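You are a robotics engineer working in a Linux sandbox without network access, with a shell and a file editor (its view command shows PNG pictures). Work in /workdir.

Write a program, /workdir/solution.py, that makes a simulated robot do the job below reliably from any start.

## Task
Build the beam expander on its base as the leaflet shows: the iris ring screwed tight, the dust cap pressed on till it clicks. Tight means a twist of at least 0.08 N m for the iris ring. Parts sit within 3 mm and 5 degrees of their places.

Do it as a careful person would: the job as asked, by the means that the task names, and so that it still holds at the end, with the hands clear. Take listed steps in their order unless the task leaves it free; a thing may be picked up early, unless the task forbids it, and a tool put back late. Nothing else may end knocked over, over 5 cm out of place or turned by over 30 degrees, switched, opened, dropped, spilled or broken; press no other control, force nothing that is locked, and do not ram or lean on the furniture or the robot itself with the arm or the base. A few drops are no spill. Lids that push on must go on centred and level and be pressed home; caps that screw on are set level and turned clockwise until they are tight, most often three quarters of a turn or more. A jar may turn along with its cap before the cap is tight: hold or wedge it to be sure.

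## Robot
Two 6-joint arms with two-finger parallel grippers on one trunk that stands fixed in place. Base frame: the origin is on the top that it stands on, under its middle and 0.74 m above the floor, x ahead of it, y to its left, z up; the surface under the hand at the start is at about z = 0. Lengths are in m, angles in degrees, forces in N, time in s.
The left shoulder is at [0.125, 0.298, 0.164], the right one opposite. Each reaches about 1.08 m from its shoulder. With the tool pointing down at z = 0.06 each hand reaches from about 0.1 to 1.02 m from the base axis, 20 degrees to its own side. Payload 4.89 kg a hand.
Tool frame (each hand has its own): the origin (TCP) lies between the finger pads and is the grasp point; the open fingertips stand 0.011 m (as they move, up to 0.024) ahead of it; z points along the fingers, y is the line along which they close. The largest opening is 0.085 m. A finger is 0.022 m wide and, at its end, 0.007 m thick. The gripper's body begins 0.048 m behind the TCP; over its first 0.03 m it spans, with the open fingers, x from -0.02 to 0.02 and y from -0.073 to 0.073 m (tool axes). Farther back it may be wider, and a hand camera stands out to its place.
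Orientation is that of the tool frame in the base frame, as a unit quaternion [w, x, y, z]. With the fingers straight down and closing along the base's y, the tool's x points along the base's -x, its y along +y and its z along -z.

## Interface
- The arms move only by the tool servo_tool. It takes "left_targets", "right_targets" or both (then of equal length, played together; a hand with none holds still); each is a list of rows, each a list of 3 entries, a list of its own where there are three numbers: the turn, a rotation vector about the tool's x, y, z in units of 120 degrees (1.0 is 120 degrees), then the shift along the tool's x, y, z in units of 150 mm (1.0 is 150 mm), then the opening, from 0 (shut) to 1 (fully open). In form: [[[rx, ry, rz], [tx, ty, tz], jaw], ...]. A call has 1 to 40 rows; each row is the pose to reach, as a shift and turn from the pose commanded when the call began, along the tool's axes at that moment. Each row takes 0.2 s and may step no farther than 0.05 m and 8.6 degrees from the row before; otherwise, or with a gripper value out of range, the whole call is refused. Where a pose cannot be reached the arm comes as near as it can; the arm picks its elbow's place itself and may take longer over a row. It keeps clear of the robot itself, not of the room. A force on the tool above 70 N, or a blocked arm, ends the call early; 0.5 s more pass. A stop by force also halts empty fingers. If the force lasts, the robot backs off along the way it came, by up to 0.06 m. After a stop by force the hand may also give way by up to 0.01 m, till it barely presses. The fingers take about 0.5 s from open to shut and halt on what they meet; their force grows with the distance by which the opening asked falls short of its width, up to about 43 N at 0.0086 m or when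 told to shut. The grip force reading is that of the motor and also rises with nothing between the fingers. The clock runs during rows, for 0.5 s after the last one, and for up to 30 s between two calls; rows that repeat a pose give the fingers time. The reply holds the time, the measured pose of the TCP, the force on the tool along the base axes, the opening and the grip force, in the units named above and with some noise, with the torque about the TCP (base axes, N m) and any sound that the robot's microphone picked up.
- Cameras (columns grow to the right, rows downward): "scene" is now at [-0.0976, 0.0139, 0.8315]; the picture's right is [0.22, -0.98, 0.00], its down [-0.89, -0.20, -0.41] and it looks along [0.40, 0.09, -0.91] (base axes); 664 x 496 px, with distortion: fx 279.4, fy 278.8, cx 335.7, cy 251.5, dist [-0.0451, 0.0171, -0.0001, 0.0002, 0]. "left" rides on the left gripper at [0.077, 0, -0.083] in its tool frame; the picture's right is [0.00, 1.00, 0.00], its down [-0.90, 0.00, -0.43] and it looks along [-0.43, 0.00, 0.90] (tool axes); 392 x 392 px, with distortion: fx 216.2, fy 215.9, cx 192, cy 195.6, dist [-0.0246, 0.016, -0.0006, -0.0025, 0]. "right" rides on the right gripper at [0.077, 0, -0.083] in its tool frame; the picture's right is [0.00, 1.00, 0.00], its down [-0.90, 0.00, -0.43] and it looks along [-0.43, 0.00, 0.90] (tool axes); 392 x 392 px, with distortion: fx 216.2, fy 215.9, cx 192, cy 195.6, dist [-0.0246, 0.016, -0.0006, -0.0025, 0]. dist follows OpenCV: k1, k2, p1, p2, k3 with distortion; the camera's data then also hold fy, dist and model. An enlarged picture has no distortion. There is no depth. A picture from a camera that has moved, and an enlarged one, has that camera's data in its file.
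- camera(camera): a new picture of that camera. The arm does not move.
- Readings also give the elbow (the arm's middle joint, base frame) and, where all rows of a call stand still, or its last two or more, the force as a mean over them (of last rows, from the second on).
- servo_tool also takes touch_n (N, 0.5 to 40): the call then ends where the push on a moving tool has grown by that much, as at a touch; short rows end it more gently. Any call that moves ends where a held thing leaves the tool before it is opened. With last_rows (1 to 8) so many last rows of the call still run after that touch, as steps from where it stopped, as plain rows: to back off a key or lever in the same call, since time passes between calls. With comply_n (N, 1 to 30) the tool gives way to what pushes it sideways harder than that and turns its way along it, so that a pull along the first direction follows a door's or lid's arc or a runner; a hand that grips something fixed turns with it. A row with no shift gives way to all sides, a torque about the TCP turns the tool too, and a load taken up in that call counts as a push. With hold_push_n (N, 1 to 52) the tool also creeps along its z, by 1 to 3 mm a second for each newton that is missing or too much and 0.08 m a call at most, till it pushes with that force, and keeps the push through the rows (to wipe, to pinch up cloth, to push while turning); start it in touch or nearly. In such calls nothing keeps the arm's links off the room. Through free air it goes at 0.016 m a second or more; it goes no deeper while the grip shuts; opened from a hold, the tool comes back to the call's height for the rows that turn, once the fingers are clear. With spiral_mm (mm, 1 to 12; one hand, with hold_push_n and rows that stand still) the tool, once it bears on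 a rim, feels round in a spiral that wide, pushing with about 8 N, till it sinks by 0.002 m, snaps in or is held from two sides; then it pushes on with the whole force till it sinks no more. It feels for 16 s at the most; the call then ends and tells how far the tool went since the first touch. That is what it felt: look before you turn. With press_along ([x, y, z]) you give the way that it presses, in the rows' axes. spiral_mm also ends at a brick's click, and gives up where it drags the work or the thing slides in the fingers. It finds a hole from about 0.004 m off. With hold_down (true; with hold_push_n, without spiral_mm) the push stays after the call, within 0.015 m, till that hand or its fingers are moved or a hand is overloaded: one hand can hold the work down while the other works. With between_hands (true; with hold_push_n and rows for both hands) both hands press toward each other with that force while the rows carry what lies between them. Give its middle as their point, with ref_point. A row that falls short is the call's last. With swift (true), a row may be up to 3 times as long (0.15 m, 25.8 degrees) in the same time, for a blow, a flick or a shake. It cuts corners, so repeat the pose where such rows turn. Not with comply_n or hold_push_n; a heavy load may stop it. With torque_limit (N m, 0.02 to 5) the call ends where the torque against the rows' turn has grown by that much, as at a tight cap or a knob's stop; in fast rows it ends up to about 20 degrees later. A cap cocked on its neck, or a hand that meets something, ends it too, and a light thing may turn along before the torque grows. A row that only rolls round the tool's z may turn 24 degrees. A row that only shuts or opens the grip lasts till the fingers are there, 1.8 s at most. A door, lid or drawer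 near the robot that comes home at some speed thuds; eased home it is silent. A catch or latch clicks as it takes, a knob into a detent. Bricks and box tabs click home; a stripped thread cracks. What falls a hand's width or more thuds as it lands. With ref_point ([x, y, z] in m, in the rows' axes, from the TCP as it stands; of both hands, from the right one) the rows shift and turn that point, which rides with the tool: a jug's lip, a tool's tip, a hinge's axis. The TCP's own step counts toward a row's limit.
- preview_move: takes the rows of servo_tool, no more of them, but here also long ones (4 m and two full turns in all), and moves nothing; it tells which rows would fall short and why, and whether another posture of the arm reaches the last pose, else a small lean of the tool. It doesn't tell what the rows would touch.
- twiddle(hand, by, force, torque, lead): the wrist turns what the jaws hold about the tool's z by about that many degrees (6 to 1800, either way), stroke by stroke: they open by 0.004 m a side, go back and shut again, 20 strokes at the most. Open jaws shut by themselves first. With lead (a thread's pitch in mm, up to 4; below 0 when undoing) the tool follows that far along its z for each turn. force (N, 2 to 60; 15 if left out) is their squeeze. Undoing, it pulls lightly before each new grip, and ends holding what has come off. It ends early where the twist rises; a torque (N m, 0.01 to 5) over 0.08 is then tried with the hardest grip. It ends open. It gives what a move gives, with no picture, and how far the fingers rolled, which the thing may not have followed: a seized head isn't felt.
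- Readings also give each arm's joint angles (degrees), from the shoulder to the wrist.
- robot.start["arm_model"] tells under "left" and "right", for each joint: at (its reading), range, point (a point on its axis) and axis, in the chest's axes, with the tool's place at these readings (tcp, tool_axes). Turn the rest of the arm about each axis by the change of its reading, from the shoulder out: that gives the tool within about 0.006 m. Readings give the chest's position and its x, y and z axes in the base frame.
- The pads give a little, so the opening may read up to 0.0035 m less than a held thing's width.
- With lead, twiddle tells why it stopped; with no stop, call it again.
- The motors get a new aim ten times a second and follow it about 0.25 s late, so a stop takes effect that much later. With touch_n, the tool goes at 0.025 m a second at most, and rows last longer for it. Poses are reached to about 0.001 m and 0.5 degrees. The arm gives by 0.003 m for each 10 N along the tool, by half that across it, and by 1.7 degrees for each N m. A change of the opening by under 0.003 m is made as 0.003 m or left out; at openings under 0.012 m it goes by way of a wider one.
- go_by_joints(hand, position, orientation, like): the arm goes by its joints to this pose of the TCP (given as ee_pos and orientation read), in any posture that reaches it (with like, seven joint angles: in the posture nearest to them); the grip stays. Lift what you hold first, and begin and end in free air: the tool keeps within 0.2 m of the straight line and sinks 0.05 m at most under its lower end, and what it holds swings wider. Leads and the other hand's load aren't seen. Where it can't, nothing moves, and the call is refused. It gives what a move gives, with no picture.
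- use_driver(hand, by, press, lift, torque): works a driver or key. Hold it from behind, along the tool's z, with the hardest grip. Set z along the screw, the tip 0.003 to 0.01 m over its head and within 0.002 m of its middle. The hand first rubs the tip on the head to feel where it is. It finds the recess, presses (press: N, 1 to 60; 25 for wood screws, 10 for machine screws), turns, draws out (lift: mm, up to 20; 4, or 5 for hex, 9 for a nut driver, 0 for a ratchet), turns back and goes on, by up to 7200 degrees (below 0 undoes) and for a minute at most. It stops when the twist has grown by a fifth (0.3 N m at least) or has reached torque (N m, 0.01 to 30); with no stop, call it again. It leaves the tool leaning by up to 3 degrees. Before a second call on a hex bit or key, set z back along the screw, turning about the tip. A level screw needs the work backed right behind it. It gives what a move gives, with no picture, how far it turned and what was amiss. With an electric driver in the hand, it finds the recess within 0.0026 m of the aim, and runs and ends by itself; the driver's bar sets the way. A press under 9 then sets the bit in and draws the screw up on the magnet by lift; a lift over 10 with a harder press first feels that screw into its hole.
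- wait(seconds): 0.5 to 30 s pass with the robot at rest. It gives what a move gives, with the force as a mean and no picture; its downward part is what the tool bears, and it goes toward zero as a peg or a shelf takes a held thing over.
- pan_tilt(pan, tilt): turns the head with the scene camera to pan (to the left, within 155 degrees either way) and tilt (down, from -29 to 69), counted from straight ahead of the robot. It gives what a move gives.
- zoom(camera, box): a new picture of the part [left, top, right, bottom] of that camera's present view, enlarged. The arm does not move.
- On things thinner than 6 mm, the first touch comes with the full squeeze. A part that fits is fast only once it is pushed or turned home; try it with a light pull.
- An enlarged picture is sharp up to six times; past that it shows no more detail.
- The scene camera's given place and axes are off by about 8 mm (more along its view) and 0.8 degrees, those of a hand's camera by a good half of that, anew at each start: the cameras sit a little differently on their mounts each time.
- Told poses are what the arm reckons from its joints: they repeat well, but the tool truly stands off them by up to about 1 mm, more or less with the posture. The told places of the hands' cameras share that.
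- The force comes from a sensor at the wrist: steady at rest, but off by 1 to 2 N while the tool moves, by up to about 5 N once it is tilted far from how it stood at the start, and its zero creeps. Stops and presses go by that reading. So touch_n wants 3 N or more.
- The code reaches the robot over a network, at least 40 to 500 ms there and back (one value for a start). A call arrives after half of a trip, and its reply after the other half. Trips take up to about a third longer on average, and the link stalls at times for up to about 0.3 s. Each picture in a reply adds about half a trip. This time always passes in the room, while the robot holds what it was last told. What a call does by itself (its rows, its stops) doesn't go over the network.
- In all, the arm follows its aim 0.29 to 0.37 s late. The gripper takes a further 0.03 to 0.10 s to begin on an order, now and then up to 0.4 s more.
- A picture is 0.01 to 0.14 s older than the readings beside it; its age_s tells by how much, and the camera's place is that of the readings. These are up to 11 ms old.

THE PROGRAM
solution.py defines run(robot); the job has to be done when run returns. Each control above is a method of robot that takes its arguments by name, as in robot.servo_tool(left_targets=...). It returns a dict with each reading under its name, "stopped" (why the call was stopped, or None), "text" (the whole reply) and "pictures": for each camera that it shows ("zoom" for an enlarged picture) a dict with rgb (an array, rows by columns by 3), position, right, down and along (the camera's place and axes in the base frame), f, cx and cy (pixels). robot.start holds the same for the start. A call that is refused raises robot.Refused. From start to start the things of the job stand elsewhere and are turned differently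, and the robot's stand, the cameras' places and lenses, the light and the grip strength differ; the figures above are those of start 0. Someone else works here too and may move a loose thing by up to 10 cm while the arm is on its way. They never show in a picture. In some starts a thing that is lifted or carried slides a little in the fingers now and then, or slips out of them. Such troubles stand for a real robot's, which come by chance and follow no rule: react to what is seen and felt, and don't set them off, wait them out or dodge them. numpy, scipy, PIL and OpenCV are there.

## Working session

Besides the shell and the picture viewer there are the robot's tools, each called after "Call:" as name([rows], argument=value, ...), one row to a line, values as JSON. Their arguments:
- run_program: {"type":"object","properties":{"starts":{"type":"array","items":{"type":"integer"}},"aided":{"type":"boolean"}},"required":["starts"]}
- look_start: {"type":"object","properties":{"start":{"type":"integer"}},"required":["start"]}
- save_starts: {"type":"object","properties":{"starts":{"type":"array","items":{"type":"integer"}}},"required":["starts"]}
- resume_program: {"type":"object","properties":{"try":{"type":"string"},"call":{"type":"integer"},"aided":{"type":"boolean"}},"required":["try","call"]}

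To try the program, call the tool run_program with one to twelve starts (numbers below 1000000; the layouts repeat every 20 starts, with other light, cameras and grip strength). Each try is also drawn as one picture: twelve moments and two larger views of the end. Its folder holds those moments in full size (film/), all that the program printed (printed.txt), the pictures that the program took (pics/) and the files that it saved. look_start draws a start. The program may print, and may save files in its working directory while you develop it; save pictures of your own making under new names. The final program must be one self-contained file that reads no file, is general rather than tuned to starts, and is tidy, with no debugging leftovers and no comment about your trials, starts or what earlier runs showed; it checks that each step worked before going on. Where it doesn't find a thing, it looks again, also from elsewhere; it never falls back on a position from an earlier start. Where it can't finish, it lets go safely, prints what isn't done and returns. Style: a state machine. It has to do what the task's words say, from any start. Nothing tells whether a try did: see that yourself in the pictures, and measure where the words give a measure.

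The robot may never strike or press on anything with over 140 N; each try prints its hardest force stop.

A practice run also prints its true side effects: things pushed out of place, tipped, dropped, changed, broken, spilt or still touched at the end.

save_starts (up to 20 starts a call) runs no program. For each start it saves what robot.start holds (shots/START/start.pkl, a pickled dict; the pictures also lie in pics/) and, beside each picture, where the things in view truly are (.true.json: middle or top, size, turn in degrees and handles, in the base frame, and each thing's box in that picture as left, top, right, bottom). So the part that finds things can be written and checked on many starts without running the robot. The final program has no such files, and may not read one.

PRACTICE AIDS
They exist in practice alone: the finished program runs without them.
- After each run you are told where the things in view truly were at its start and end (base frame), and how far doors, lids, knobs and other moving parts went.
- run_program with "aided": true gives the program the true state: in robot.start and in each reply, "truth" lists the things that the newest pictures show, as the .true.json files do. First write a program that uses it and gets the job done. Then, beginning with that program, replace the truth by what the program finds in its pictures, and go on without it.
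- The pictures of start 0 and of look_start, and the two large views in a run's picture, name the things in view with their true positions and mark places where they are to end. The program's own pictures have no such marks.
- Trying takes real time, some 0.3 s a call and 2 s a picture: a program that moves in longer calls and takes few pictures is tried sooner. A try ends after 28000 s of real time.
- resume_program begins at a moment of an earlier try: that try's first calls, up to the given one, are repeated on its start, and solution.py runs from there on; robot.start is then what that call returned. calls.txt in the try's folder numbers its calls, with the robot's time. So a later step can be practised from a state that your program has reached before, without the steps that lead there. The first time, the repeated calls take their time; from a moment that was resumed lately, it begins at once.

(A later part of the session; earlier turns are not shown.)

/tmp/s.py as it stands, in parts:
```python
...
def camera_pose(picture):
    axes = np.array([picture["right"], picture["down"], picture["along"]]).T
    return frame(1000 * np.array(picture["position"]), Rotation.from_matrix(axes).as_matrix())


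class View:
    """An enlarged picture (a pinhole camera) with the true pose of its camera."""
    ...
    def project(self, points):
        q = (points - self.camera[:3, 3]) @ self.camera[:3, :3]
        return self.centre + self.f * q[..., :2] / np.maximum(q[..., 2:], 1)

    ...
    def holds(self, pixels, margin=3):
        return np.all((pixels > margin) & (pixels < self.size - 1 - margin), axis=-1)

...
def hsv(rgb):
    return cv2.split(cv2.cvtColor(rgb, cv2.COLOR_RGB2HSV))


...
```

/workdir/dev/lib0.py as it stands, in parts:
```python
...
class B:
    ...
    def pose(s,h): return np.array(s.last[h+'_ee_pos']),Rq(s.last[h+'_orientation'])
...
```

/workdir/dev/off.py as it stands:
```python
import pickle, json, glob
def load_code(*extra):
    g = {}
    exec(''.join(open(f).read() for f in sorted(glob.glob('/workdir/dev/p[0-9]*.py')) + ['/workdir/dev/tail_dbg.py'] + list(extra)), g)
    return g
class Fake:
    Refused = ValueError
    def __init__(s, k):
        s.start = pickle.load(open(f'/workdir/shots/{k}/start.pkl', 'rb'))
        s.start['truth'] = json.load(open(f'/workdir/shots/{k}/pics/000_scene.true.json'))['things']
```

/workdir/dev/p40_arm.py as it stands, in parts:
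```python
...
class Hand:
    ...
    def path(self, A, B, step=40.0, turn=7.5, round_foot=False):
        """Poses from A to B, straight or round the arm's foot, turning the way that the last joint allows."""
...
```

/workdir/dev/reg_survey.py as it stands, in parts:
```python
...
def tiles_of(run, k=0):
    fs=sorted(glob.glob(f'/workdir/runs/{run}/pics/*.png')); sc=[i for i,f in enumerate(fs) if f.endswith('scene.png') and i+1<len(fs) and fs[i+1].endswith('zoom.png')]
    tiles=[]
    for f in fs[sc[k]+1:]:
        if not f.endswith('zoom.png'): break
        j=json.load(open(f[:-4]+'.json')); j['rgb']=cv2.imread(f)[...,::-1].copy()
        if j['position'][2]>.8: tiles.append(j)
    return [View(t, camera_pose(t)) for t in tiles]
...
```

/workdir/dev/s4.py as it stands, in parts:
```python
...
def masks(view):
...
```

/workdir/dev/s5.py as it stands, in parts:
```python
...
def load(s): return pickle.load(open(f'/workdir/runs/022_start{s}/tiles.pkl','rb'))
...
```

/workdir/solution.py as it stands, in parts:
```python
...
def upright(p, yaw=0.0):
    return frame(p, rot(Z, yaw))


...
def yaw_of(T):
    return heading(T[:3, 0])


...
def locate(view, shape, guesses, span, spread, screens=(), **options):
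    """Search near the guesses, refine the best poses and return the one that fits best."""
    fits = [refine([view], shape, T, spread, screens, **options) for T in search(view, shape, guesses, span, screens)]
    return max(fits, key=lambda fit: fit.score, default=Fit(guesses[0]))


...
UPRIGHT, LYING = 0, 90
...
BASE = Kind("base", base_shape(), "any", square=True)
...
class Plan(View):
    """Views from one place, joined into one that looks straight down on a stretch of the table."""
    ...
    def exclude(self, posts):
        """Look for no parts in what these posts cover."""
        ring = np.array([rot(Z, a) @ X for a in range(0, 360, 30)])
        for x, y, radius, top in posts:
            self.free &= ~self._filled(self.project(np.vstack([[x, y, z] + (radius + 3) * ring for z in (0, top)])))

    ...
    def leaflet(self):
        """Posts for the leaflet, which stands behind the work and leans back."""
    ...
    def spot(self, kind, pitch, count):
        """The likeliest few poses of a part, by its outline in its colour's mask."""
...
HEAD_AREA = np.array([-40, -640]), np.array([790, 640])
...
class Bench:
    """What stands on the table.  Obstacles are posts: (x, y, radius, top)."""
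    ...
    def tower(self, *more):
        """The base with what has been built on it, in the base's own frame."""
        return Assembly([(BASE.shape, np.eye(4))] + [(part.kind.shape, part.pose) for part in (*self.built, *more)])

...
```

```bash
cd /workdir/dev; cat p20_shapes.py
```

```text
# ---------------------------------------------------------------- part shapes

class Shape:
    """A part as solids less bores, with its edges.  It stands on z = 0, centred on the z axis."""

    def __init__(self, width, height, depth=None):
        self.width, self.height, self.depth = width, height, depth or width
        self.solids, self.bores, self.walls = [], [], []
        self.points, self.tangents, self.hull = np.zeros((3, 0, 3))

    def _edge(self, points, tangents):
        self.points = np.vstack([self.points, points])
        self.tangents = np.vstack([self.tangents, np.broadcast_to(tangents, points.shape)])

    def _line(self, a, b):
        count = int(np.linalg.norm(b - a) / 1.5)
        self._edge(a + np.outer((np.arange(count) + 0.5) / count, b - a), unit(b - a))

    def turned(self, profile, at=(0, 0), bore=False, edges=None):
        """Add or bore out a body of revolution; profile lists (z, radius), edges those that show."""
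        zs, rs = np.array(profile, float).T

        def inside(P):
            return np.hypot(P[..., 0] - at[0], P[..., 1] - at[1]) < np.interp(P[..., 2], zs, rs, 0, 0)

        (self.bores if bore else self.solids).append(inside)
        for k, (z, r) in enumerate(profile):
            a = np.linspace(0, 2 * np.pi, int(np.clip(4 * r, 28, 80)), endpoint=False)
            radial = np.c_[np.cos(a), np.sin(a), 0 * a]
            self.hull = np.vstack([self.hull, radial * r + [*at, z]])
            if edges is None or k in edges:
                self._edge(radial * r + [*at, z], np.cross(Z, radial))
        if not bore:
            self.walls += [(np.array(at, float), r0, z0, z1)
                           for (z0, r0), (z1, r1) in zip(profile, profile[1:]) if r0 == r1]
        return self

    def boxed(self, half_x, half_y, corner, z0, z1):
        """Add a block with bevelled corners."""
        def inside(P):
            x, y = half_x - np.abs(P[..., 0]), half_y - np.abs(P[..., 1])
            return (np.minimum(x, y) > 0) & (x + y > corner) & (P[..., 2] > z0) & (P[..., 2] < z1)

        self.solids.append(inside)
        sides = [[[s * half_x, t * (half_y - corner), 0] for t in (-1, 1)] for s in (-1, 1)]
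        sides += [[[t * (half_x - corner), s * half_y, 0] for t in (-1, 1)] for s in (-1, 1)]
        for ends in np.array(sides, float):
            self.hull = np.vstack([self.hull, ends + z0 * Z, ends + z1 * Z])
            for z in (z0, z1):
                self._line(*(ends + z * Z))
            for end in ends:
                self._line(end + z0 * Z, end + z1 * Z)
        return self

    def inside(self, P):
        found = np.any([solid(P) for solid in self.solids], axis=0)
        if self.bores and found.any():
            found[found] = ~np.any([bore(P[found]) for bore in self.bores], axis=0)
        return found

    def hides(self, points, eye):
        """Which points, given like eye in this shape's frame, the shape hides from eye."""
        rays = unit(eye - points)
        low = np.array([-self.width / 2, -self.depth / 2, 0])
        with np.errstate(divide="ignore", invalid="ignore"):
            ends = np.array([low - points, self.height * Z - low - points]) / rays
        near, far = np.maximum(ends.min(0).max(1), 0.35), ends.max(0).min(1)
        hit = far > near
        steps = near[hit, None] + (far - near)[hit, None] * np.linspace(0, 1, 40) ** 1.5
        hit[hit] = self.inside(points[hit, None] + steps[..., None] * rays[hit, None]).any(1)
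        return hit

    def outline(self, eye):
        """Points and tangents of the edges, and of the round walls' outlines, that eye sees."""
        points, tangents = [self.points], [self.tangents]
        for at, r, z0, z1 in self.walls:
            away = np.linalg.norm(eye[:2] - at)
            if away > 1.2 * r:
                zs = np.linspace(z0, z1, int(np.clip((z1 - z0) / 1.5, 2, 40)) + 2)[1:-1]
                for side in (-1, 1):
                    a = np.radians(heading(eye[:2] - at)) + side * np.arccos(r / away)
                    points.append(np.outer(zs, Z) + [*(at + r * np.array([np.cos(a), np.sin(a)])), 0])
                    tangents.append(np.tile(Z, (len(zs), 1)))
        points, tangents = np.vstack(points), np.vstack(tangents)
        seen = ~self.hides(points, eye)
        return points[seen], tangents[seen]


class Assembly:
    """Several shapes, each at its pose, taken as one."""

    def __init__(self, members):
        self.members = members
        self.height = max(T[2, 3] + shape.height for shape, T in members)

    def hides(self, points, eye, but=None):
        hidden = np.zeros(len(points), bool)
        for k, (shape, T) in enumerate(self.members):
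            if k != but:
                hidden[~hidden] = shape.hides(apply(inverse(T), points[~hidden]), apply(inverse(T), eye))
        return hidden

    def outline(self, eye):
        pieces = []
        for k, (shape, T) in enumerate(self.members):
            points, tangents = shape.outline(apply(inverse(T), eye))
            points = apply(T, points)
            seen = ~self.hides(points, eye, but=k)
            pieces.append((points[seen], tangents[seen] @ T[:3, :3].T))
        return tuple(np.concatenate(column) for column in zip(*pieces))


def block(width, depth, height):
    shape = Shape(width, height, depth)
    shape.solids.append(lambda P: np.ones(P.shape[:-1], bool))
    return shape


def fingertip(opening):
    """How far the fingertips stand ahead of the TCP."""
    return np.sqrt(57.5 ** 2 - (opening / 2 - 5.5) ** 2) - 33


def corner_drop(tilt):
    """How far a tilted fingertip's corner lies under its middle."""
    return 11 * abs(np.sin(np.radians(tilt)))


def fingers(opening):
    """What the fingers and the palm hide from the hand's camera, in the tool's frame."""
    tip, members = fingertip(opening), [(block(40, 80, 20), frame(-74.5 * Z))]
    for side in (-1, 1):
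        for width, inner, outer, start, end in ((23, -0.4, 7.5, 38, -0.5), (16, 7, 14, 38, 5), (32, 0, 40, 60, 37)):
            members.append((block(width, outer - inner, start - end),
                            frame((0, side * (opening + inner + outer) / 2, tip - start))))
    return Assembly(members)


ROD_HOLES = [(15, 15), (-15, 15), (-15, -15), (15, -15)]
FIBRE_TIP = (37, 0, 33)
DISC_RADIUS, DISC_HEIGHT = 55.5, 12.0
BASE_POSTS = [(0, DISC_RADIUS, DISC_HEIGHT), (0, 28, 54), (24, 12, 45), (38, 7, 40)]     # x, radius, top
STAND_HOLES = [(-51, 0), (-17, 0), (17, 0), (51, 0)]


def stand_shape():
    shape = Shape(136, 26, 36).boxed(68, 18, 2, 0, 25.95)
    for at in STAND_HOLES:
        shape.turned([(4, 3.9), (26, 3.9)], at, bore=True, edges=[1])
    return shape


def base_shape():
    shape = Shape(110, 54).turned([(0, 55), (12, 55)], edges=[]).boxed(20.25, 20.25, 2, 12, 53.95)
    shape.walls = []
    for at in ROD_HOLES:
        shape.turned([(26, 3.13), (53.3, 3.13), (54, 3.85)], at, bore=True, edges=[1, 2])
    return shape.turned([(49, 12.85), (53.2, 12.85), (54, 13.65)], bore=True)


def plate_shape(end_plate):
    shape = Shape(40.6, 19.7 if end_plate else 12.7).boxed(20.22, 20.22, 1.25, 0, 12.65)
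    for at in ROD_HOLES:
        shape.turned([(0, 4.3), (1.2, 3.13), (12, 3.13), (12.7, 3.85)], at, bore=True)
    if end_plate:
        shape.turned([(12.6, 12.87), (19.1, 12.87), (19.7, 12.27)], edges=[1, 2])
        return shape.turned([(0, 9.85), (19.7, 9.85)], bore=True)
    return shape.turned([(0, 10), (7.6, 10), (7.6, 12.85), (12, 12.85), (12.7, 13.55)], bore=True, edges=[0, 1, 3, 4])


def cell_shape():
    shape = Shape(25.4, 14).turned([(0, 11.9), (0.8, 12.7), (13.2, 12.7), (14, 11.9)])
    shape.turned([(0, 9.45), (3, 9.45)], bore=True, edges=[0])
    return shape.turned([(11, 9.45), (14, 9.45)], bore=True, edges=[1])


def tube_shape(height):
    shape = Shape(30.5, height).turned([(0, 15), (0.25, 15.24), (height - 0.3, 15.24), (height, 14.94)], edges=[1, 2])
    return shape.turned([(0, 13.6), (0.6, 13), (height - 0.6, 13), (height, 13.6)], bore=True, edges=[1, 2, 3])


def iris_shape():
    shape = Shape(34, 21).turned([(0, 16.6), (14, 16.6)]).turned([(14, 13), (20, 13), (21, 12)])
    inside = [(0, 13.5), (9, 13.5), (9, 10.3), (18.5, 10.3), (18.5, 3.7), (19.3, 3.7), (19.3, 10.4), (21, 10.4)]
    return shape.turned(inside, bore=True, edges=[2, 3, 5, 7])


def cap_shape():
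    shape = Shape(31.6, 13).turned([(0, 15.5), (0.3, 15.8), (12, 15.8), (13, 14.8)], edges=[1, 2, 3])
    return shape.turned([(0, 14), (1, 13.2), (11, 13.2)], bore=True)


def rod_shape():
    return Shape(6, 125).turned([(0, 2.1), (0.9, 3), (124.1, 3), (125, 2.1)], edges=[1, 2, 3])


ROD_HEAD = Shape(6, 125).turned([(119, 3), (124.1, 3), (125, 2.1)], edges=[1, 2])
```

```bash
cd /workdir/dev; cat p[0-9]*.py > ../solution.py; mkdir -p old/v55; cp p[0-9]*.py ../solution.py old/v55/; python3 -m pyflakes ../solution.py; awk 'length>120' ../solution.py; grep -n "open(\|pickle\|truth" ../solution.py; wc -l ../solution.py; md5sum ../solution.py
```

```text
2154 ../solution.py
a8327f718528efd7a38f140e39f61c7f  ../solution.py
python3.13: No module named pyflakes
```

Call:
run_program(starts=[85,86,87,88,89])

```text
start 85: the program ran to its end; ended at 877 s after 384 calls; force stops 0; side effects: none; picture: runs/055_start85/film.png
truly, at the start (base frame, m): fibre port base middle [0.338, -0.043, 0.027], turned -87.0 degrees; cage rod middle [0.387, 0.212, 0.067], turned -119.0 degrees; cage rod middle [0.371, 0.182, 0.067], turned -119.0 degrees; cage rod middle [0.355, 0.152, 0.067], turned -119.0 degrees; cage rod middle [0.338, 0.122, 0.067], turned -119.0 degrees; green lens cell middle [0.265, -0.3, 0.007], turned 10.0 degrees; short lens tube middle [0.158, 0.236, 0.008], turned 18.0 degrees; red cage plate middle [0.313, 0.353, 0.006], turned 162.0 degrees; gold waveplate cell middle [0.151, -0.108, 0.007], turned -114.0 degrees; long lens tube middle [0.489, -0.349, 0.015], turned 8.0 degrees; blue cage plate middle [0.288, -0.201, 0.006], turned -120.0 degrees; purple lens cell middle [0.233, -0.077, 0.007], turned -30.0 degrees; short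 lens tube middle [0.392, -0.239, 0.008], turned 33.0 degrees; silver end plate middle [0.167, 0.15, 0.01], turned 114.0 degrees; iris ring middle [0.431, -0.147, 0.011], turned 147.0 degrees; dust cap middle [0.437, 0.037, 0.007], turned 73.0 degrees
truly, at the end (base frame, m): fibre port base middle [0.338, -0.043, 0.027], turned -87.0 degrees; cage rod middle [0.355, -0.057, 0.089], turned 153.0 degrees; cage rod middle [0.323, -0.029, 0.089], turned -149.0 degrees; cage rod middle [0.325, -0.059, 0.089], turned -127.0 degrees; red cage plate middle [0.338, -0.043, 0.075], turned 93.0 degrees; long lens tube middle [0.338, -0.042, 0.096], turned 24.0 degrees; blue cage plate middle [0.339, -0.043, 0.118], turned -175.0 degrees; silver end plate middle [0.339, -0.042, 0.149], turned 94.0 degrees; iris ring middle [0.339, -0.042, 0.163], turned 167.0 degrees; dust cap middle [0.339, -0.042, 0.173], turned 107.0 degrees

start 86: the program ran to its end; ended at 1342 s after 544 calls; force stops 0; side effects: none; picture: runs/055_start86/film.png
truly, at the start (base frame, m): fibre port base middle [0.357, -0.059, 0.027], turned -164.0 degrees; cage rod middle [0.272, 0.25, 0.067], turned -75.0 degrees; cage rod middle [0.281, 0.217, 0.067], turned -75.0 degrees; cage rod middle [0.29, 0.184, 0.067], turned -75.0 degrees; cage rod middle [0.299, 0.151, 0.067], turned -75.0 degrees; short lens tube middle [0.095, 0.219, 0.008], turned 137.0 degrees; red cage plate middle [0.161, -0.103, 0.006], turned 55.0 degrees; gold waveplate cell middle [0.279, -0.372, 0.007], turned 162.0 degrees; long lens tube middle [0.343, -0.374, 0.015], turned -153.0 degrees; blue cage plate middle [0.177, -0.031, 0.006], turned 15.0 degrees; purple lens cell middle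 [0.285, -0.242, 0.007], turned -13.0 degrees; short lens tube middle [0.073, -0.07, 0.008], turned -76.0 degrees; silver end plate middle [0.463, 0.249, 0.01], turned -131.0 degrees; iris ring middle [0.33, -0.294, 0.011], turned -15.0 degrees; dust cap middle [0.239, -0.139, 0.007], turned 81.0 degrees; expander leaflet middle [0.555, -0.061, 0.133], turned -87.0 degrees
truly, at the end (base frame, m): fibre port base middle [0.36, -0.06, 0.027], turned -167.0 degrees; cage rod middle [0.349, -0.077, 0.089], turned -139.0 degrees; cage rod middle [0.342, -0.048, 0.089], turned 103.0 degrees; cage rod middle [0.372, -0.042, 0.089], turned -131.0 degrees; red cage plate middle [0.36, -0.059, 0.075], turned -168.0 degrees; long lens tube middle [0.36, -0.059, 0.096], turned -124.0 degrees; blue cage plate middle [0.361, -0.059, 0.118], turned -78.0 degrees; silver end plate middle [0.361, -0.059, 0.149], turned 103.0 degrees; iris ring middle [0.361, -0.059, 0.163], turned -2.0 degrees; dust cap middle [0.361, -0.059, 0.173], turned 94.0 degrees
the cage rod slipped out of the fingers
the cage rod slipped out of the fingers
the cage rod is not where it was
the cage rod is not where it was
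the cage rod is not where it was
the cage rod is not where it was
the blue cage plate slipped out of the fingers

start 87: the program ran to its end; ended at 1103 s after 463 calls; force stops 0; side effects: none; picture: runs/055_start87/film.png
truly, at the start (base frame, m): fibre port base middle [0.161, -0.045, 0.027], turned -104.0 degrees; cage rod middle [0.3, 0.145, 0.067], turned -82.0 degrees; cage rod middle [0.305, 0.112, 0.067], turned -82.0 degrees; cage rod middle [0.31, 0.078, 0.067], turned -82.0 degrees; cage rod middle [0.315, 0.044, 0.067], turned -82.0 degrees; green lens cell middle [0.307, -0.253, 0.007], turned 35.0 degrees; short lens tube middle [0.431, 0.234, 0.008], turned -103.0 degrees; red cage plate middle [0.111, 0.146, 0.006], turned 96.0 degrees; long lens tube middle [0.381, -0.243, 0.015], turned 5.0 degrees; blue cage plate middle [0.449, -0.339, 0.006], turned 28.0 degrees; purple lens cell middle [0.265, -0.136, 0.007], turned -110.0 degrees; short lens tube middle [0.309, -0.063, 0.008], turned -67.0 degrees; silver end plate middle [0.253, 0.35, 0.01], turned 100.0 degrees; iris ring middle [0.179, -0.269, 0.011], turned -122.0 degrees; dust cap middle [0.387, 0.009, 0.007], turned -17.0 degrees; expander leaflet middle [0.537, -0.067, 0.133], turned -89.0 degrees
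truly, at the end (base frame, m): fibre port base middle [0.161, -0.045, 0.027], turned -104.0 degrees; cage rod middle [0.179, -0.034, 0.089], turned -87.0 degrees; cage rod middle [0.151, -0.027, 0.089], turned 174.0 degrees; cage rod middle [0.143, -0.056, 0.089], turned -102.0 degrees; short lens tube middle [0.162, -0.046, 0.132], turned -86.0 degrees; red cage plate middle [0.161, -0.045, 0.075], turned 165.0 degrees; blue cage plate middle [0.161, -0.045, 0.118], turned 76.0 degrees; silver end plate middle [0.162, -0.046, 0.149], turned 76.0 degrees; iris ring middle [0.162, -0.046, 0.163], turned -121.0 degrees; dust cap middle [0.162, -0.046, 0.173], turned -76.0 degrees
the right arm fell short of its goal
the blue cage plate slipped out of the fingers

start 88: the program ran to its end; ended at 946 s after 386 calls; force stops 0; side effects: none; picture: runs/055_start88/film.png
truly, at the start (base frame, m): fibre port base middle [0.305, 0.08, 0.027], turned -90.0 degrees; cage rod middle [0.377, 0.346, 0.067], turned -61.0 degrees; cage rod middle [0.393, 0.316, 0.067], turned -61.0 degrees; cage rod middle [0.409, 0.286, 0.067], turned -61.0 degrees; cage rod middle [0.426, 0.256, 0.067], turned -61.0 degrees; green lens cell middle [0.229, -0.019, 0.007], turned -114.0 degrees; short lens tube middle [0.173, 0.237, 0.008], turned 173.0 degrees; red cage plate middle [0.378, 0.451, 0.006], turned -113.0 degrees; gold waveplate cell middle [0.321, -0.067, 0.007], turned -157.0 degrees; long lens tube middle [0.415, 0.062, 0.015], turned -141.0 degrees; blue cage plate middle [0.398, -0.048, 0.006], turned -156.0 degrees; purple lens cell middle [0.285, 0.174, 0.007], turned -155.0 degrees; short lens tube middle [0.255, -0.164, 0.008], turned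 -110.0 degrees; silver end plate middle [0.302, 0.272, 0.01], turned 151.0 degrees; iris ring middle [0.316, -0.237, 0.011], turned 66.0 degrees; dust cap middle [0.152, 0.051, 0.007], turned -130.0 degrees
truly, at the end (base frame, m): fibre port base middle [0.305, 0.08, 0.027], turned -90.0 degrees; cage rod middle [0.29, 0.065, 0.089], turned -12.0 degrees; cage rod middle [0.29, 0.095, 0.089], turned -165.0 degrees; cage rod middle [0.32, 0.095, 0.089], turned 107.0 degrees; cage rod middle [0.32, 0.065, 0.089], turned 51.0 degrees; red cage plate middle [0.305, 0.08, 0.075], turned 179.0 degrees; long lens tube middle [0.305, 0.08, 0.096], turned -98.0 degrees; blue cage plate middle [0.305, 0.08, 0.118], turned -90.0 degrees; silver end plate middle [0.305, 0.08, 0.149], turned -180.0 degrees; iris ring middle [0.305, 0.08, 0.163], turned 96.0 degrees; dust cap middle [0.305, 0.08, 0.173], turned -160.0 degrees

start 89: the program ran to its end; ended at 987 s after 399 calls; force stops 0; side effects: none; picture: runs/055_start89/film.png
truly, at the start (base frame, m): fibre port base middle [0.23, 0.086, 0.027], turned -118.0 degrees; cage rod middle [0.361, 0.295, 0.067], turned -75.0 degrees; cage rod middle [0.37, 0.262, 0.067], turned -75.0 degrees; cage rod middle [0.379, 0.229, 0.067], turned -75.0 degrees; cage rod middle [0.388, 0.197, 0.067], turned -75.0 degrees; green lens cell middle [0.439, -0.301, 0.007], turned -108.0 degrees; short lens tube middle [0.343, 0.033, 0.008], turned -10.0 degrees; red cage plate middle [0.14, 0.225, 0.006], turned 118.0 degrees; gold waveplate cell middle [0.304, -0.18, 0.007], turned -180.0 degrees; long lens tube middle [0.213, -0.104, 0.015], turned 24.0 degrees; blue cage plate middle [0.299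, -0.106, 0.006], turned 91.0 degrees; purple lens cell middle [0.407, 0.08, 0.007], turned 85.0 degrees; short lens tube middle [0.337, 0.109, 0.008], turned -94.0 degrees; silver end plate middle [0.211, 0.314, 0.01], turned 169.0 degrees; iris ring middle [0.124, -0.184, 0.011], turned -112.0 degrees; dust cap middle [0.442, -0.153, 0.007], turned -110.0 degrees
truly, at the end (base frame, m): fibre port base middle [0.23, 0.086, 0.027], turned -118.0 degrees; cage rod middle [0.21, 0.08, 0.089], turned -53.0 degrees; cage rod middle [0.225, 0.106, 0.089], turned 136.0 degrees; cage rod middle [0.251, 0.092, 0.089], turned -130.0 degrees; red cage plate middle [0.23, 0.086, 0.075], turned 151.0 degrees; blue cage plate middle [0.231, 0.086, 0.118], turned 151.0 degrees; silver end plate middle [0.23, 0.086, 0.149], turned 151.0 degrees; iris ring middle [0.23, 0.086, 0.163], turned -81.0 degrees; dust cap middle [0.23, 0.086, 0.173], turned -19.0 degrees
```

```bash
cd /workdir; md5sum solution.py; ls runs/055_start86; ls runs/055_start86/film
```

```text
a8327f718528efd7a38f140e39f61c7f  solution.py
calls.txt
film
film.png
pics
printed.txt
solution.py
00_0s.png
01_58s.png
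02_95s.png
03_146s.png
04_217s.png
05_301s.png
06_476s.png
07_661s.png
08_868s.png
09_997s.png
10_1168s.png
11_1342s.png
```

View /workdir/runs/055_start86/film.png

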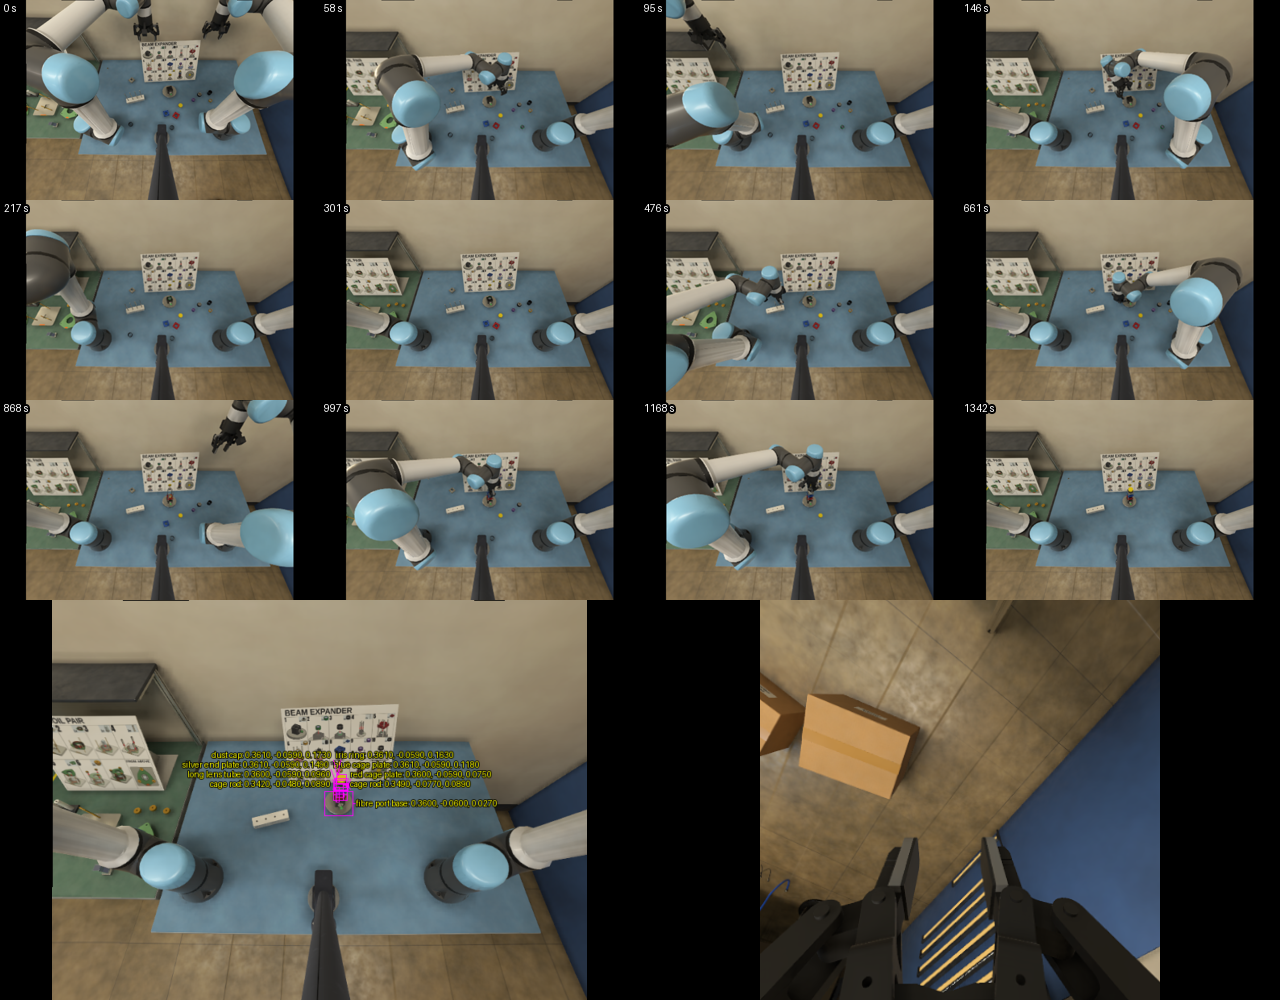

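Call:
run_program(starts=[90,91,92,93,94])

```text
start 90: the program ran to its end; ended at 969 s after 396 calls; force stops 0; side effects: none; picture: runs/056_start90/film.png
truly, at the start (base frame, m): fibre port base middle [0.242, 0.084, 0.027], turned -176.0 degrees; cage rod middle [0.403, 0.193, 0.067], turned -115.0 degrees; cage rod middle [0.388, 0.162, 0.067], turned -115.0 degrees; cage rod middle [0.374, 0.131, 0.067], turned -115.0 degrees; cage rod middle [0.359, 0.1, 0.067], turned -115.0 degrees; green lens cell middle [0.386, -0.253, 0.007], turned -140.0 degrees; short lens tube middle [0.364, 0.012, 0.008], turned -102.0 degrees; red cage plate middle [0.124, -0.074, 0.006], turned 81.0 degrees; gold waveplate cell middle [0.312, -0.242, 0.007], turned -105.0 degrees; long lens tube middle [0.306, -0.126, 0.015], turned -177.0 degrees; blue cage plate middle [0.332, -0.434, 0.006], turned 163.0 degrees; purple lens cell middle [0.374, -0.152, 0.007], turned 14.0 degrees; short lens tube middle [0.135, -0.151, 0.008], turned -54.0 degrees; silver end plate middle [0.214, 0.207, 0.01], turned -116.0 degrees; iris ring middle [0.344, -0.323, 0.011], turned 50.0 degrees; dust cap middle [0.256, -0.157, 0.007], turned -103.0 degrees
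truly, at the end (base frame, m): fibre port base middle [0.242, 0.084, 0.027], turned -176.0 degrees; cage rod middle [0.258, 0.071, 0.089], turned -155.0 degrees; cage rod middle [0.228, 0.068, 0.089], turned -117.0 degrees; cage rod middle [0.256, 0.1, 0.089], turned -67.0 degrees; cage rod middle [0.226, 0.098, 0.089], turned -117.0 degrees; short lens tube middle [0.242, 0.085, 0.132], turned -50.0 degrees; red cage plate middle [0.242, 0.084, 0.075], turned -177.0 degrees; blue cage plate middle [0.242, 0.085, 0.118], turned -85.0 degrees; silver end plate middle [0.242, 0.085, 0.149], turned -85.0 degrees; iris ring middle [0.242, 0.085, 0.163], turned 99.0 degrees; dust cap middle [0.242, 0.085, 0.173], turned -83.0 degrees

start 91: the program ran to its end; ended at 143 s after 530 calls; force stops 0; side effects: none; picture: runs/056_start91/film.png
truly, at the start (base frame, m): fibre port base middle [0.226, -0.186, 0.027], turned 174.0 degrees; cage rod middle [0.437, 0.165, 0.067], turned -92.0 degrees; cage rod middle [0.436, 0.131, 0.067], turned -92.0 degrees; cage rod middle [0.434, 0.097, 0.067], turned -92.0 degrees; cage rod middle [0.433, 0.063, 0.067], turned -92.0 degrees; green lens cell middle [0.261, 0.172, 0.007], turned -93.0 degrees; short lens tube middle [0.252, 0.025, 0.008], turned 150.0 degrees; red cage plate middle [0.262, 0.332, 0.006], turned 78.0 degrees; gold waveplate cell middle [0.398, 0.011, 0.007], turned -66.0 degrees; long lens tube middle [0.378, -0.195, 0.015], turned 36.0 degrees; blue cage plate middle [0.183, -0.009, 0.006], turned -15.0 degrees; purple lens cell middle [0.089, -0.174, 0.007], turned -139.0 degrees; short lens tube middle [0.381, 0.216, 0.008], turned -77.0 degrees; silver end plate middle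 [0.292, -0.08, 0.01], turned -138.0 degrees; dust cap middle [0.384, -0.343, 0.007], turned 60.0 degrees; expander leaflet middle [0.591, 0.023, 0.133], turned -92.0 degrees
truly, at the end (base frame, m): fibre port base middle [0.226, -0.186, 0.027], turned 174.0 degrees; cage rod middle [0.437, 0.165, 0.067], turned -92.0 degrees; cage rod middle [0.436, 0.131, 0.067], turned -92.0 degrees; cage rod middle [0.434, 0.097, 0.067], turned -92.0 degrees; cage rod middle [0.433, 0.063, 0.067], turned -92.0 degrees; green lens cell middle [0.261, 0.172, 0.007], turned -93.0 degrees; short lens tube middle [0.252, 0.025, 0.008], turned 150.0 degrees; red cage plate middle [0.262, 0.332, 0.006], turned 78.0 degrees; gold waveplate cell middle [0.398, 0.011, 0.007], turned -66.0 degrees; long lens tube middle [0.378, -0.195, 0.015], turned 36.0 degrees; blue cage plate middle [0.183, -0.009, 0.006], turned -15.0 degrees; purple lens cell middle [0.089, -0.174, 0.007], turned -139.0 degrees; short lens tube middle [0.381, 0.216, 0.008], turned -77.0 degrees; silver end plate middle [0.292, -0.08, 0.01], turned -138.0 degrees; iris ring middle [0.224, -0.447, 0.011], turned 174.0 degrees; dust cap middle [0.384, -0.343, 0.007], turned 60.0 degrees
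the base is not in view
the base is not in view
the base is not in view
the base is not in view
the base is not in view
the base is not in view
the base is not in view
the base is not in view
the base is not in view
the base is not in view
the base is not in view
the base is not in view
the base is not in view
the base is not in view
the base is not in view
the base is not in view
the base is not in view
the base is not in view
the base is not in view
the base is not in view
the base is not in view
the base is not in view
the base is not in view
the base is not in view
the base is not in view
the base is not in view
the base is not in view
the base is not in view
the base is not in view
the base is not in view
the base is not in view
not done: green lens cell
not done: short lens tube
not done: cage rod
not done: cage rod
not done: cage rod
not done: cage rod
not done: red cage plate
not done: gold waveplate cell
not done: long lens tube
not done: blue cage plate
not done: purple lens cell
not done: short lens tube
not done: silver end plate
not done: iris ring
not done: dust cap

start 92: the program ran to its end; ended at 930 s after 405 calls; force stops 0; side effects: none; picture: runs/056_start92/film.png
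truly, at the start (base frame, m): fibre port base middle [0.16, 0.119, 0.027], turned -38.0 degrees; cage rod middle [0.396, 0.13, 0.067], turned -96.0 degrees; cage rod middle [0.393, 0.096, 0.067], turned -96.0 degrees; cage rod middle [0.39, 0.063, 0.067], turned -96.0 degrees; cage rod middle [0.386, 0.029, 0.067], turned -96.0 degrees; green lens cell middle [0.296, -0.391, 0.007], turned 144.0 degrees; short lens tube middle [0.194, -0.054, 0.008], turned -114.0 degrees; red cage plate middle [0.19, 0.247, 0.006], turned -164.0 degrees; gold waveplate cell middle [0.353, -0.198, 0.007], turned -153.0 degrees; long lens tube middle [0.411, -0.16, 0.015], turned 15.0 degrees; blue cage plate middle [0.382, -0.264, 0.006], turned 99.0 degrees; purple lens cell middle [0.511, -0.207, 0.007], turned -158.0 degrees; short lens tube middle [0.35, -0.048, 0.008], turned 74.0 degrees; silver end plate middle [0.336, 0.351, 0.01], turned 91.0 degrees; iris ring middle [0.336, -0.127, 0.011], turned -145.0 degrees; dust cap middle [0.249, -0.061, 0.007], turned -174.0 degrees
truly, at the end (base frame, m): fibre port base middle [0.16, 0.119, 0.027], turned -38.0 degrees; cage rod middle [0.162, 0.098, 0.089], turned -158.0 degrees; cage rod middle [0.139, 0.117, 0.089], turned -131.0 degrees; cage rod middle [0.157, 0.14, 0.089], turned -44.0 degrees; cage rod middle [0.181, 0.122, 0.089], turned -50.0 degrees; red cage plate middle [0.16, 0.119, 0.075], turned 142.0 degrees; blue cage plate middle [0.16, 0.119, 0.118], turned 142.0 degrees; silver end plate middle [0.16, 0.119, 0.149], turned 52.0 degrees; iris ring middle [0.16, 0.119, 0.163], turned -160.0 degrees; dust cap middle [0.16, 0.119, 0.173], turned -168.0 degrees
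the iris ring is not where it was

start 93: the program ran to its end; ended at 1195 s after 525 calls; force stops 0; side effects: none; picture: runs/056_start93/film.png
truly, at the start (base frame, m): fibre port base middle [0.213, 0.03, 0.027], turned -151.0 degrees; cage rod middle [0.381, 0.254, 0.067], turned -86.0 degrees; cage rod middle [0.383, 0.22, 0.067], turned -86.0 degrees; cage rod middle [0.385, 0.187, 0.067], turned -86.0 degrees; cage rod middle [0.387, 0.153, 0.067], turned -86.0 degrees; green lens cell middle [0.356, -0.213, 0.007], turned 2.0 degrees; short lens tube middle [0.169, 0.176, 0.008], turned 7.0 degrees; red cage plate middle [0.286, 0.162, 0.006], turned 173.0 degrees; gold waveplate cell middle [0.405, -0.166, 0.007], turned -79.0 degrees; long lens tube middle [0.42, -0.108, 0.015], turned -102.0 degrees; blue cage plate middle [0.223, -0.274, 0.006], turned 141.0 degrees; purple lens cell middle [0.314, -0.39, 0.007], turned 39.0 degrees; short lens tube middle [0.116, 0.169, 0.008], turned 32.0 degrees; silver end plate middle [0.271, 0.343, 0.01], turned -147.0 degrees; iris ring middle [0.329, -0.129, 0.011], turned -86.0 degrees; dust cap middle [0.125, -0.1, 0.007], turned -2.0 degrees
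truly, at the end (base frame, m): fibre port base middle [0.213, 0.03, 0.027], turned -151.0 degrees; cage rod middle [0.219, 0.051, 0.089], turned -135.0 degrees; cage rod middle [0.208, 0.01, 0.089], turned -106.0 degrees; cage rod middle [0.193, 0.036, 0.089], turned -151.0 degrees; red cage plate middle [0.213, 0.03, 0.075], turned -151.0 degrees; blue cage plate middle [0.213, 0.03, 0.118], turned 120.0 degrees; silver end plate middle [0.213, 0.03, 0.149], turned -150.0 degrees; iris ring middle [0.213, 0.03, 0.163], turned -92.0 degrees; dust cap middle [0.213, 0.03, 0.173], turned 42.0 degrees
the cage rod slipped out of the fingers
the blue cage plate slipped out of the fingers
the short lens tube slipped out of the fingers
the silver end plate slipped out of the fingers

start 94: the program ran to its end; ended at 1116 s after 461 calls; force stops 0; side effects: none; picture: runs/056_start94/film.png
truly, at the start (base frame, m): fibre port base middle [0.211, -0.043, 0.027], turned -103.0 degrees; cage rod middle [0.404, 0.224, 0.067], turned -84.0 degrees; cage rod middle [0.407, 0.19, 0.067], turned -84.0 degrees; cage rod middle [0.41, 0.156, 0.067], turned -84.0 degrees; cage rod middle [0.414, 0.123, 0.067], turned -84.0 degrees; green lens cell middle [0.312, 0.132, 0.007], turned 147.0 degrees; short lens tube middle [0.317, -0.032, 0.008], turned 84.0 degrees; red cage plate middle [0.434, 0.058, 0.006], turned 138.0 degrees; gold waveplate cell middle [0.275, -0.234, 0.007], turned -31.0 degrees; long lens tube middle [0.402, -0.252, 0.015], turned -20.0 degrees; blue cage plate middle [0.39, -0.175, 0.006], turned 77.0 degrees; purple lens cell middle [0.401, -0.38, 0.007], turned -94.0 degrees; short lens tube middle [0.221, 0.092,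 0.008], turned 84.0 degrees; silver end plate middle [0.293, 0.259, 0.01], turned -165.0 degrees; iris ring middle [0.153, -0.169, 0.011], turned -70.0 degrees; dust cap middle [0.379, -0.115, 0.007], turned -77.0 degrees
truly, at the end (base frame, m): fibre port base middle [0.211, -0.043, 0.027], turned -104.0 degrees; cage rod middle [0.193, -0.054, 0.089], turned 36.0 degrees; cage rod middle [0.199, -0.025, 0.089], turned -74.0 degrees; cage rod middle [0.228, -0.032, 0.089], turned -116.0 degrees; red cage plate middle [0.211, -0.043, 0.075], turned -102.0 degrees; blue cage plate middle [0.21, -0.043, 0.118], turned 168.0 degrees; silver end plate middle [0.21, -0.043, 0.149], turned 168.0 degrees; iris ring middle [0.21, -0.043, 0.163], turned -52.0 degrees; dust cap middle [0.21, -0.043, 0.173], turned -94.0 degrees
the short lens tube is not where it was
the cage rod slipped out of the fingers
the cage rod met nothing where its seat should be
the blue cage plate slipped out of the fingers
```

```bash
cd /workdir/dev; md5sum ../solution.py; cat > q17.py <<'EOF'
import sys; sys.argv = ["", "999"]
exec(open("reg_survey.py").read())
tiles = tiles_of("056_start91")[:15]; print(len(tiles), [t.camera[:3,3].round() for t in tiles][:2])
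b = Bench(Fake(0))
plan = Plan(tiles, *HEAD_AREA)
leaf = plan.leaflet(); print(len(leaf)); plan.exclude(leaf)
spots = plan.spot(BASE, UPRIGHT, 4)
yaws = np.arange(-42, 45, 6)
for T in spots:
    f = locate(plan, b.tower(), [upright(T[:3, 3], yaw) for yaw in yaws], 8, (4, 4, 0, 0, 0, 5))
    print(T[:3, 3], f.score, f.pose[:3, 3], yaw_of(f.pose))
im = plan.rgb.astype(np.uint8).copy(); im[~plan.free] //= 2
m = np.dstack([plan.masks["any"] * np.uint8(255)] * 3)
cv2.imwrite("/workdir/pics/out.jpg", cv2.resize(np.vstack([im, m]), None, fx=.55, fy=.55)[..., ::-1])
EOF
python3 q17.py
```

```text
a8327f718528efd7a38f140e39f61c7f  ../solution.py
15 [array([-91.,   0., 836.]), array([-91.,   0., 836.])]
308
```

View /workdir/pics/out.jpg

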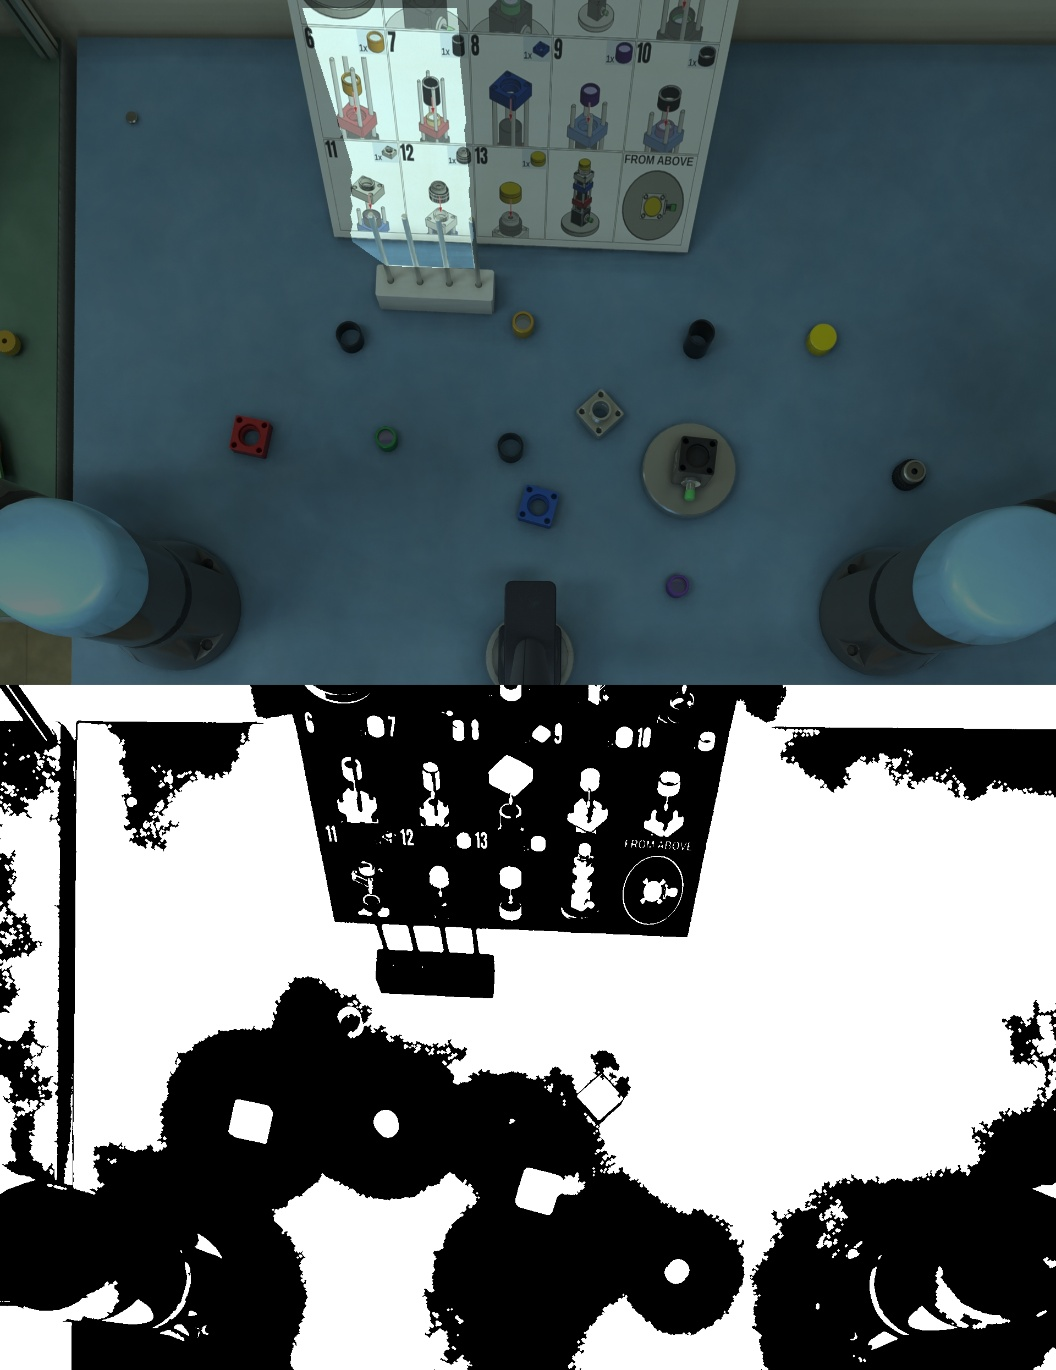

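```bash
cd /workdir/runs; for d in 054_start8* 055_start8* 056_start9*; do echo $d $(stat -c %y $d/pics/000_scene.png | cut -c12-19) $(stat -c %y $d/film.png | cut -c12-19); done; ls ../shots | wc -l; ls ../shots | tr '\n' ' '
```

```text
054_start81 00:00:00 00:00:00
054_start82 00:00:00 00:00:00
054_start83 00:00:00 00:00:00
054_start84 00:00:00 00:00:00
055_start85 00:00:00 00:00:00
055_start86 00:00:00 00:00:00
055_start87 00:00:00 00:00:00
055_start88 00:00:00 00:00:00
055_start89 00:00:00 00:00:00
056_start90 00:00:00 00:00:00
056_start91 00:00:00 00:00:00
056_start92 00:00:00 00:00:00
056_start93 00:00:00 00:00:00
056_start94 00:00:00 00:00:00
20
0 1 10 11 12 13 14 15 16 17 18 19 2 3 4 5 6 7 8 9 
```

Call:
save_starts(starts=[1001,1002,1003,1004,1005,1006,1007,1008,1009,1010,1011,1012,1013,1014,1015,1016,1017,1018,1019,1020])

```text
shots/1001: start.pkl, pics/000_scene.true.json, pics/000_right.true.json, pics/000_left.true.json
shots/1002: start.pkl, pics/000_scene.true.json, pics/000_right.true.json, pics/000_left.true.json
shots/1003: start.pkl, pics/000_scene.true.json, pics/000_right.true.json, pics/000_left.true.json
shots/1004: start.pkl, pics/000_scene.true.json, pics/000_right.true.json, pics/000_left.true.json
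shots/1005: start.pkl, pics/000_scene.true.json, pics/000_right.true.json, pics/000_left.true.json
shots/1006: start.pkl, pics/000_scene.true.json, pics/000_right.true.json, pics/000_left.true.json
shots/1007: start.pkl, pics/000_scene.true.json, pics/000_right.true.json, pics/000_left.true.json
shots/1008: start.pkl, pics/000_scene.true.json, pics/000_right.true.json, pics/000_left.true.json
shots/1009: start.pkl, pics/000_scene.true.json, pics/000_right.true.json, pics/000_left.true.json
shots/1010: start.pkl, pics/000_scene.true.json, pics/000_right.true.json, pics/000_left.true.json
shots/1011: start.pkl, pics/000_scene.true.json, pics/000_right.true.json, pics/000_left.true.json
shots/1012: start.pkl, pics/000_scene.true.json, pics/000_right.true.json, pics/000_left.true.json
shots/1013: start.pkl, pics/000_scene.true.json, pics/000_right.true.json, pics/000_left.true.json
shots/1014: start.pkl, pics/000_scene.true.json, pics/000_right.true.json, pics/000_left.true.json
shots/1015: start.pkl, pics/000_scene.true.json, pics/000_right.true.json, pics/000_left.true.json
shots/1016: start.pkl, pics/000_scene.true.json, pics/000_right.true.json, pics/000_left.true.json
shots/1017: start.pkl, pics/000_scene.true.json, pics/000_right.true.json, pics/000_left.true.json
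shots/1018: start.pkl, pics/000_scene.true.json, pics/000_right.true.json, pics/000_left.true.json
shots/1019: start.pkl, pics/000_scene.true.json, pics/000_right.true.json, pics/000_left.true.json
shots/1020: start.pkl, pics/000_scene.true.json, pics/000_right.true.json, pics/000_left.true.json
```

```bash
cd /workdir/dev; cat > q18.py <<'EOF'
import glob, json, cv2, numpy as np, os
src = "".join(open(f).read() for f in sorted(glob.glob("/workdir/dev/p[0-9]*.py")))
exec(src)
dirs = {}
for d in glob.glob("/workdir/shots/*") + glob.glob("/workdir/runs/0*_start*"):
    s = int(os.path.basename(d).split("start")[-1])
    if os.path.exists(d + "/pics/000_scene.png"): dirs.setdefault(s, d)
rows = []
for s, d in sorted(dirs.items()):
    row = [s]
    for cam in ("scene", "right", "left"):
        j = json.load(open(f"{d}/pics/000_{cam}.json")); j["rgb"] = cv2.imread(f"{d}/pics/000_{cam}.png")[..., ::-1].copy()
        v = View(j, camera_pose(j))
        pts = np.array([[x, y, 0.] for x in range(150, 450, 10) for y in range(-250, 251, 10)]) if cam == "scene" else np.array([[x, y, 0.] for x in range(200, 480, 10) for y in range(-300, 520, 10)])
        u = v.project(pts); u = u[v.holds(u)].astype(int)
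        c = np.median(j["rgb"][u[:, 1], u[:, 0]], 0).astype(np.float32) / 255 if len(u) else np.zeros(3, np.float32)
        h, st, val = (a.item() for a in hsv(c[None, None]))
        row += [h, st, val]
    rows.append(row)
R = np.array(rows); np.set_printoptions(suppress=True, precision=2, linewidth=200)
print(len(R)); print(np.percentile(R, [0, 2, 10, 50, 90, 98, 100], axis=0))
print(R[np.argsort(-R[:, 2])[:8]]); print(R[np.argsort(R[:, 2])[:8]])
EOF
python3 q18.py
```

```text
109
[[   0.    168.      0.13    0.36   24.71    0.07    0.35  148.42    0.07    0.38]
 [   2.16  176.56    0.14    0.37   42.38    0.09    0.38  167.91    0.11    0.4 ]
 [  10.8   180.      0.16    0.4   170.99    0.14    0.41  182.86    0.16    0.43]
 [  60.    188.57    0.2     0.44  186.67    0.19    0.47  189.23    0.2     0.49]
 [1009.2   196.88    0.27    0.51  195.5     0.25    0.56  197.76    0.26    0.58]
 [1017.84  202.79    0.32    0.57  199.26    0.27    0.65  200.      0.29    0.65]
 [1020.    205.33    0.43    0.6   201.29    0.34    0.73  202.33    0.31    0.69]]
[[  91.    199.38    0.43    0.6   180.      0.18    0.48  186.67    0.18    0.39]
 [  41.    205.33    0.32    0.55  194.59    0.25    0.59  200.      0.24    0.55]
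 [  60.    195.88    0.32    0.42  195.      0.27    0.46  198.33    0.26    0.54]
 [1015.    203.68    0.3     0.49  197.65    0.26    0.52  200.      0.29    0.49]
 [  58.    196.67    0.3     0.47  189.6     0.22    0.45  200.93    0.29    0.57]
 [  69.    203.08    0.3     0.51  200.      0.27    0.49  202.33    0.29    0.58]
 [  78.    199.02    0.3     0.53  199.41    0.27    0.5   198.86    0.23    0.59]
 [1012.    200.53    0.29    0.51  193.85    0.19    0.54  196.5     0.23    0.67]]
[[  81.    180.      0.13    0.37  184.39    0.17    0.47  189.6     0.23    0.42]
 [  63.    176.      0.14    0.43  176.25    0.13    0.49  185.45    0.19    0.45]
 [  74.    180.      0.14    0.44  181.71    0.14    0.49  190.71    0.21    0.53]
 [  53.    184.      0.14    0.41  201.29    0.23    0.52  167.37    0.14    0.52]
 [   3.    183.75    0.14    0.44  183.33    0.16    0.45  187.83    0.16    0.56]
 [1004.    184.      0.15    0.39  176.      0.15    0.39  193.33    0.23    0.47]
 [1006.    178.12    0.15    0.41  183.4     0.24    0.43  185.45    0.2     0.43]
 [  54.    177.      0.16    0.49  192.      0.22    0.64  192.      0.22    0.53]]
```

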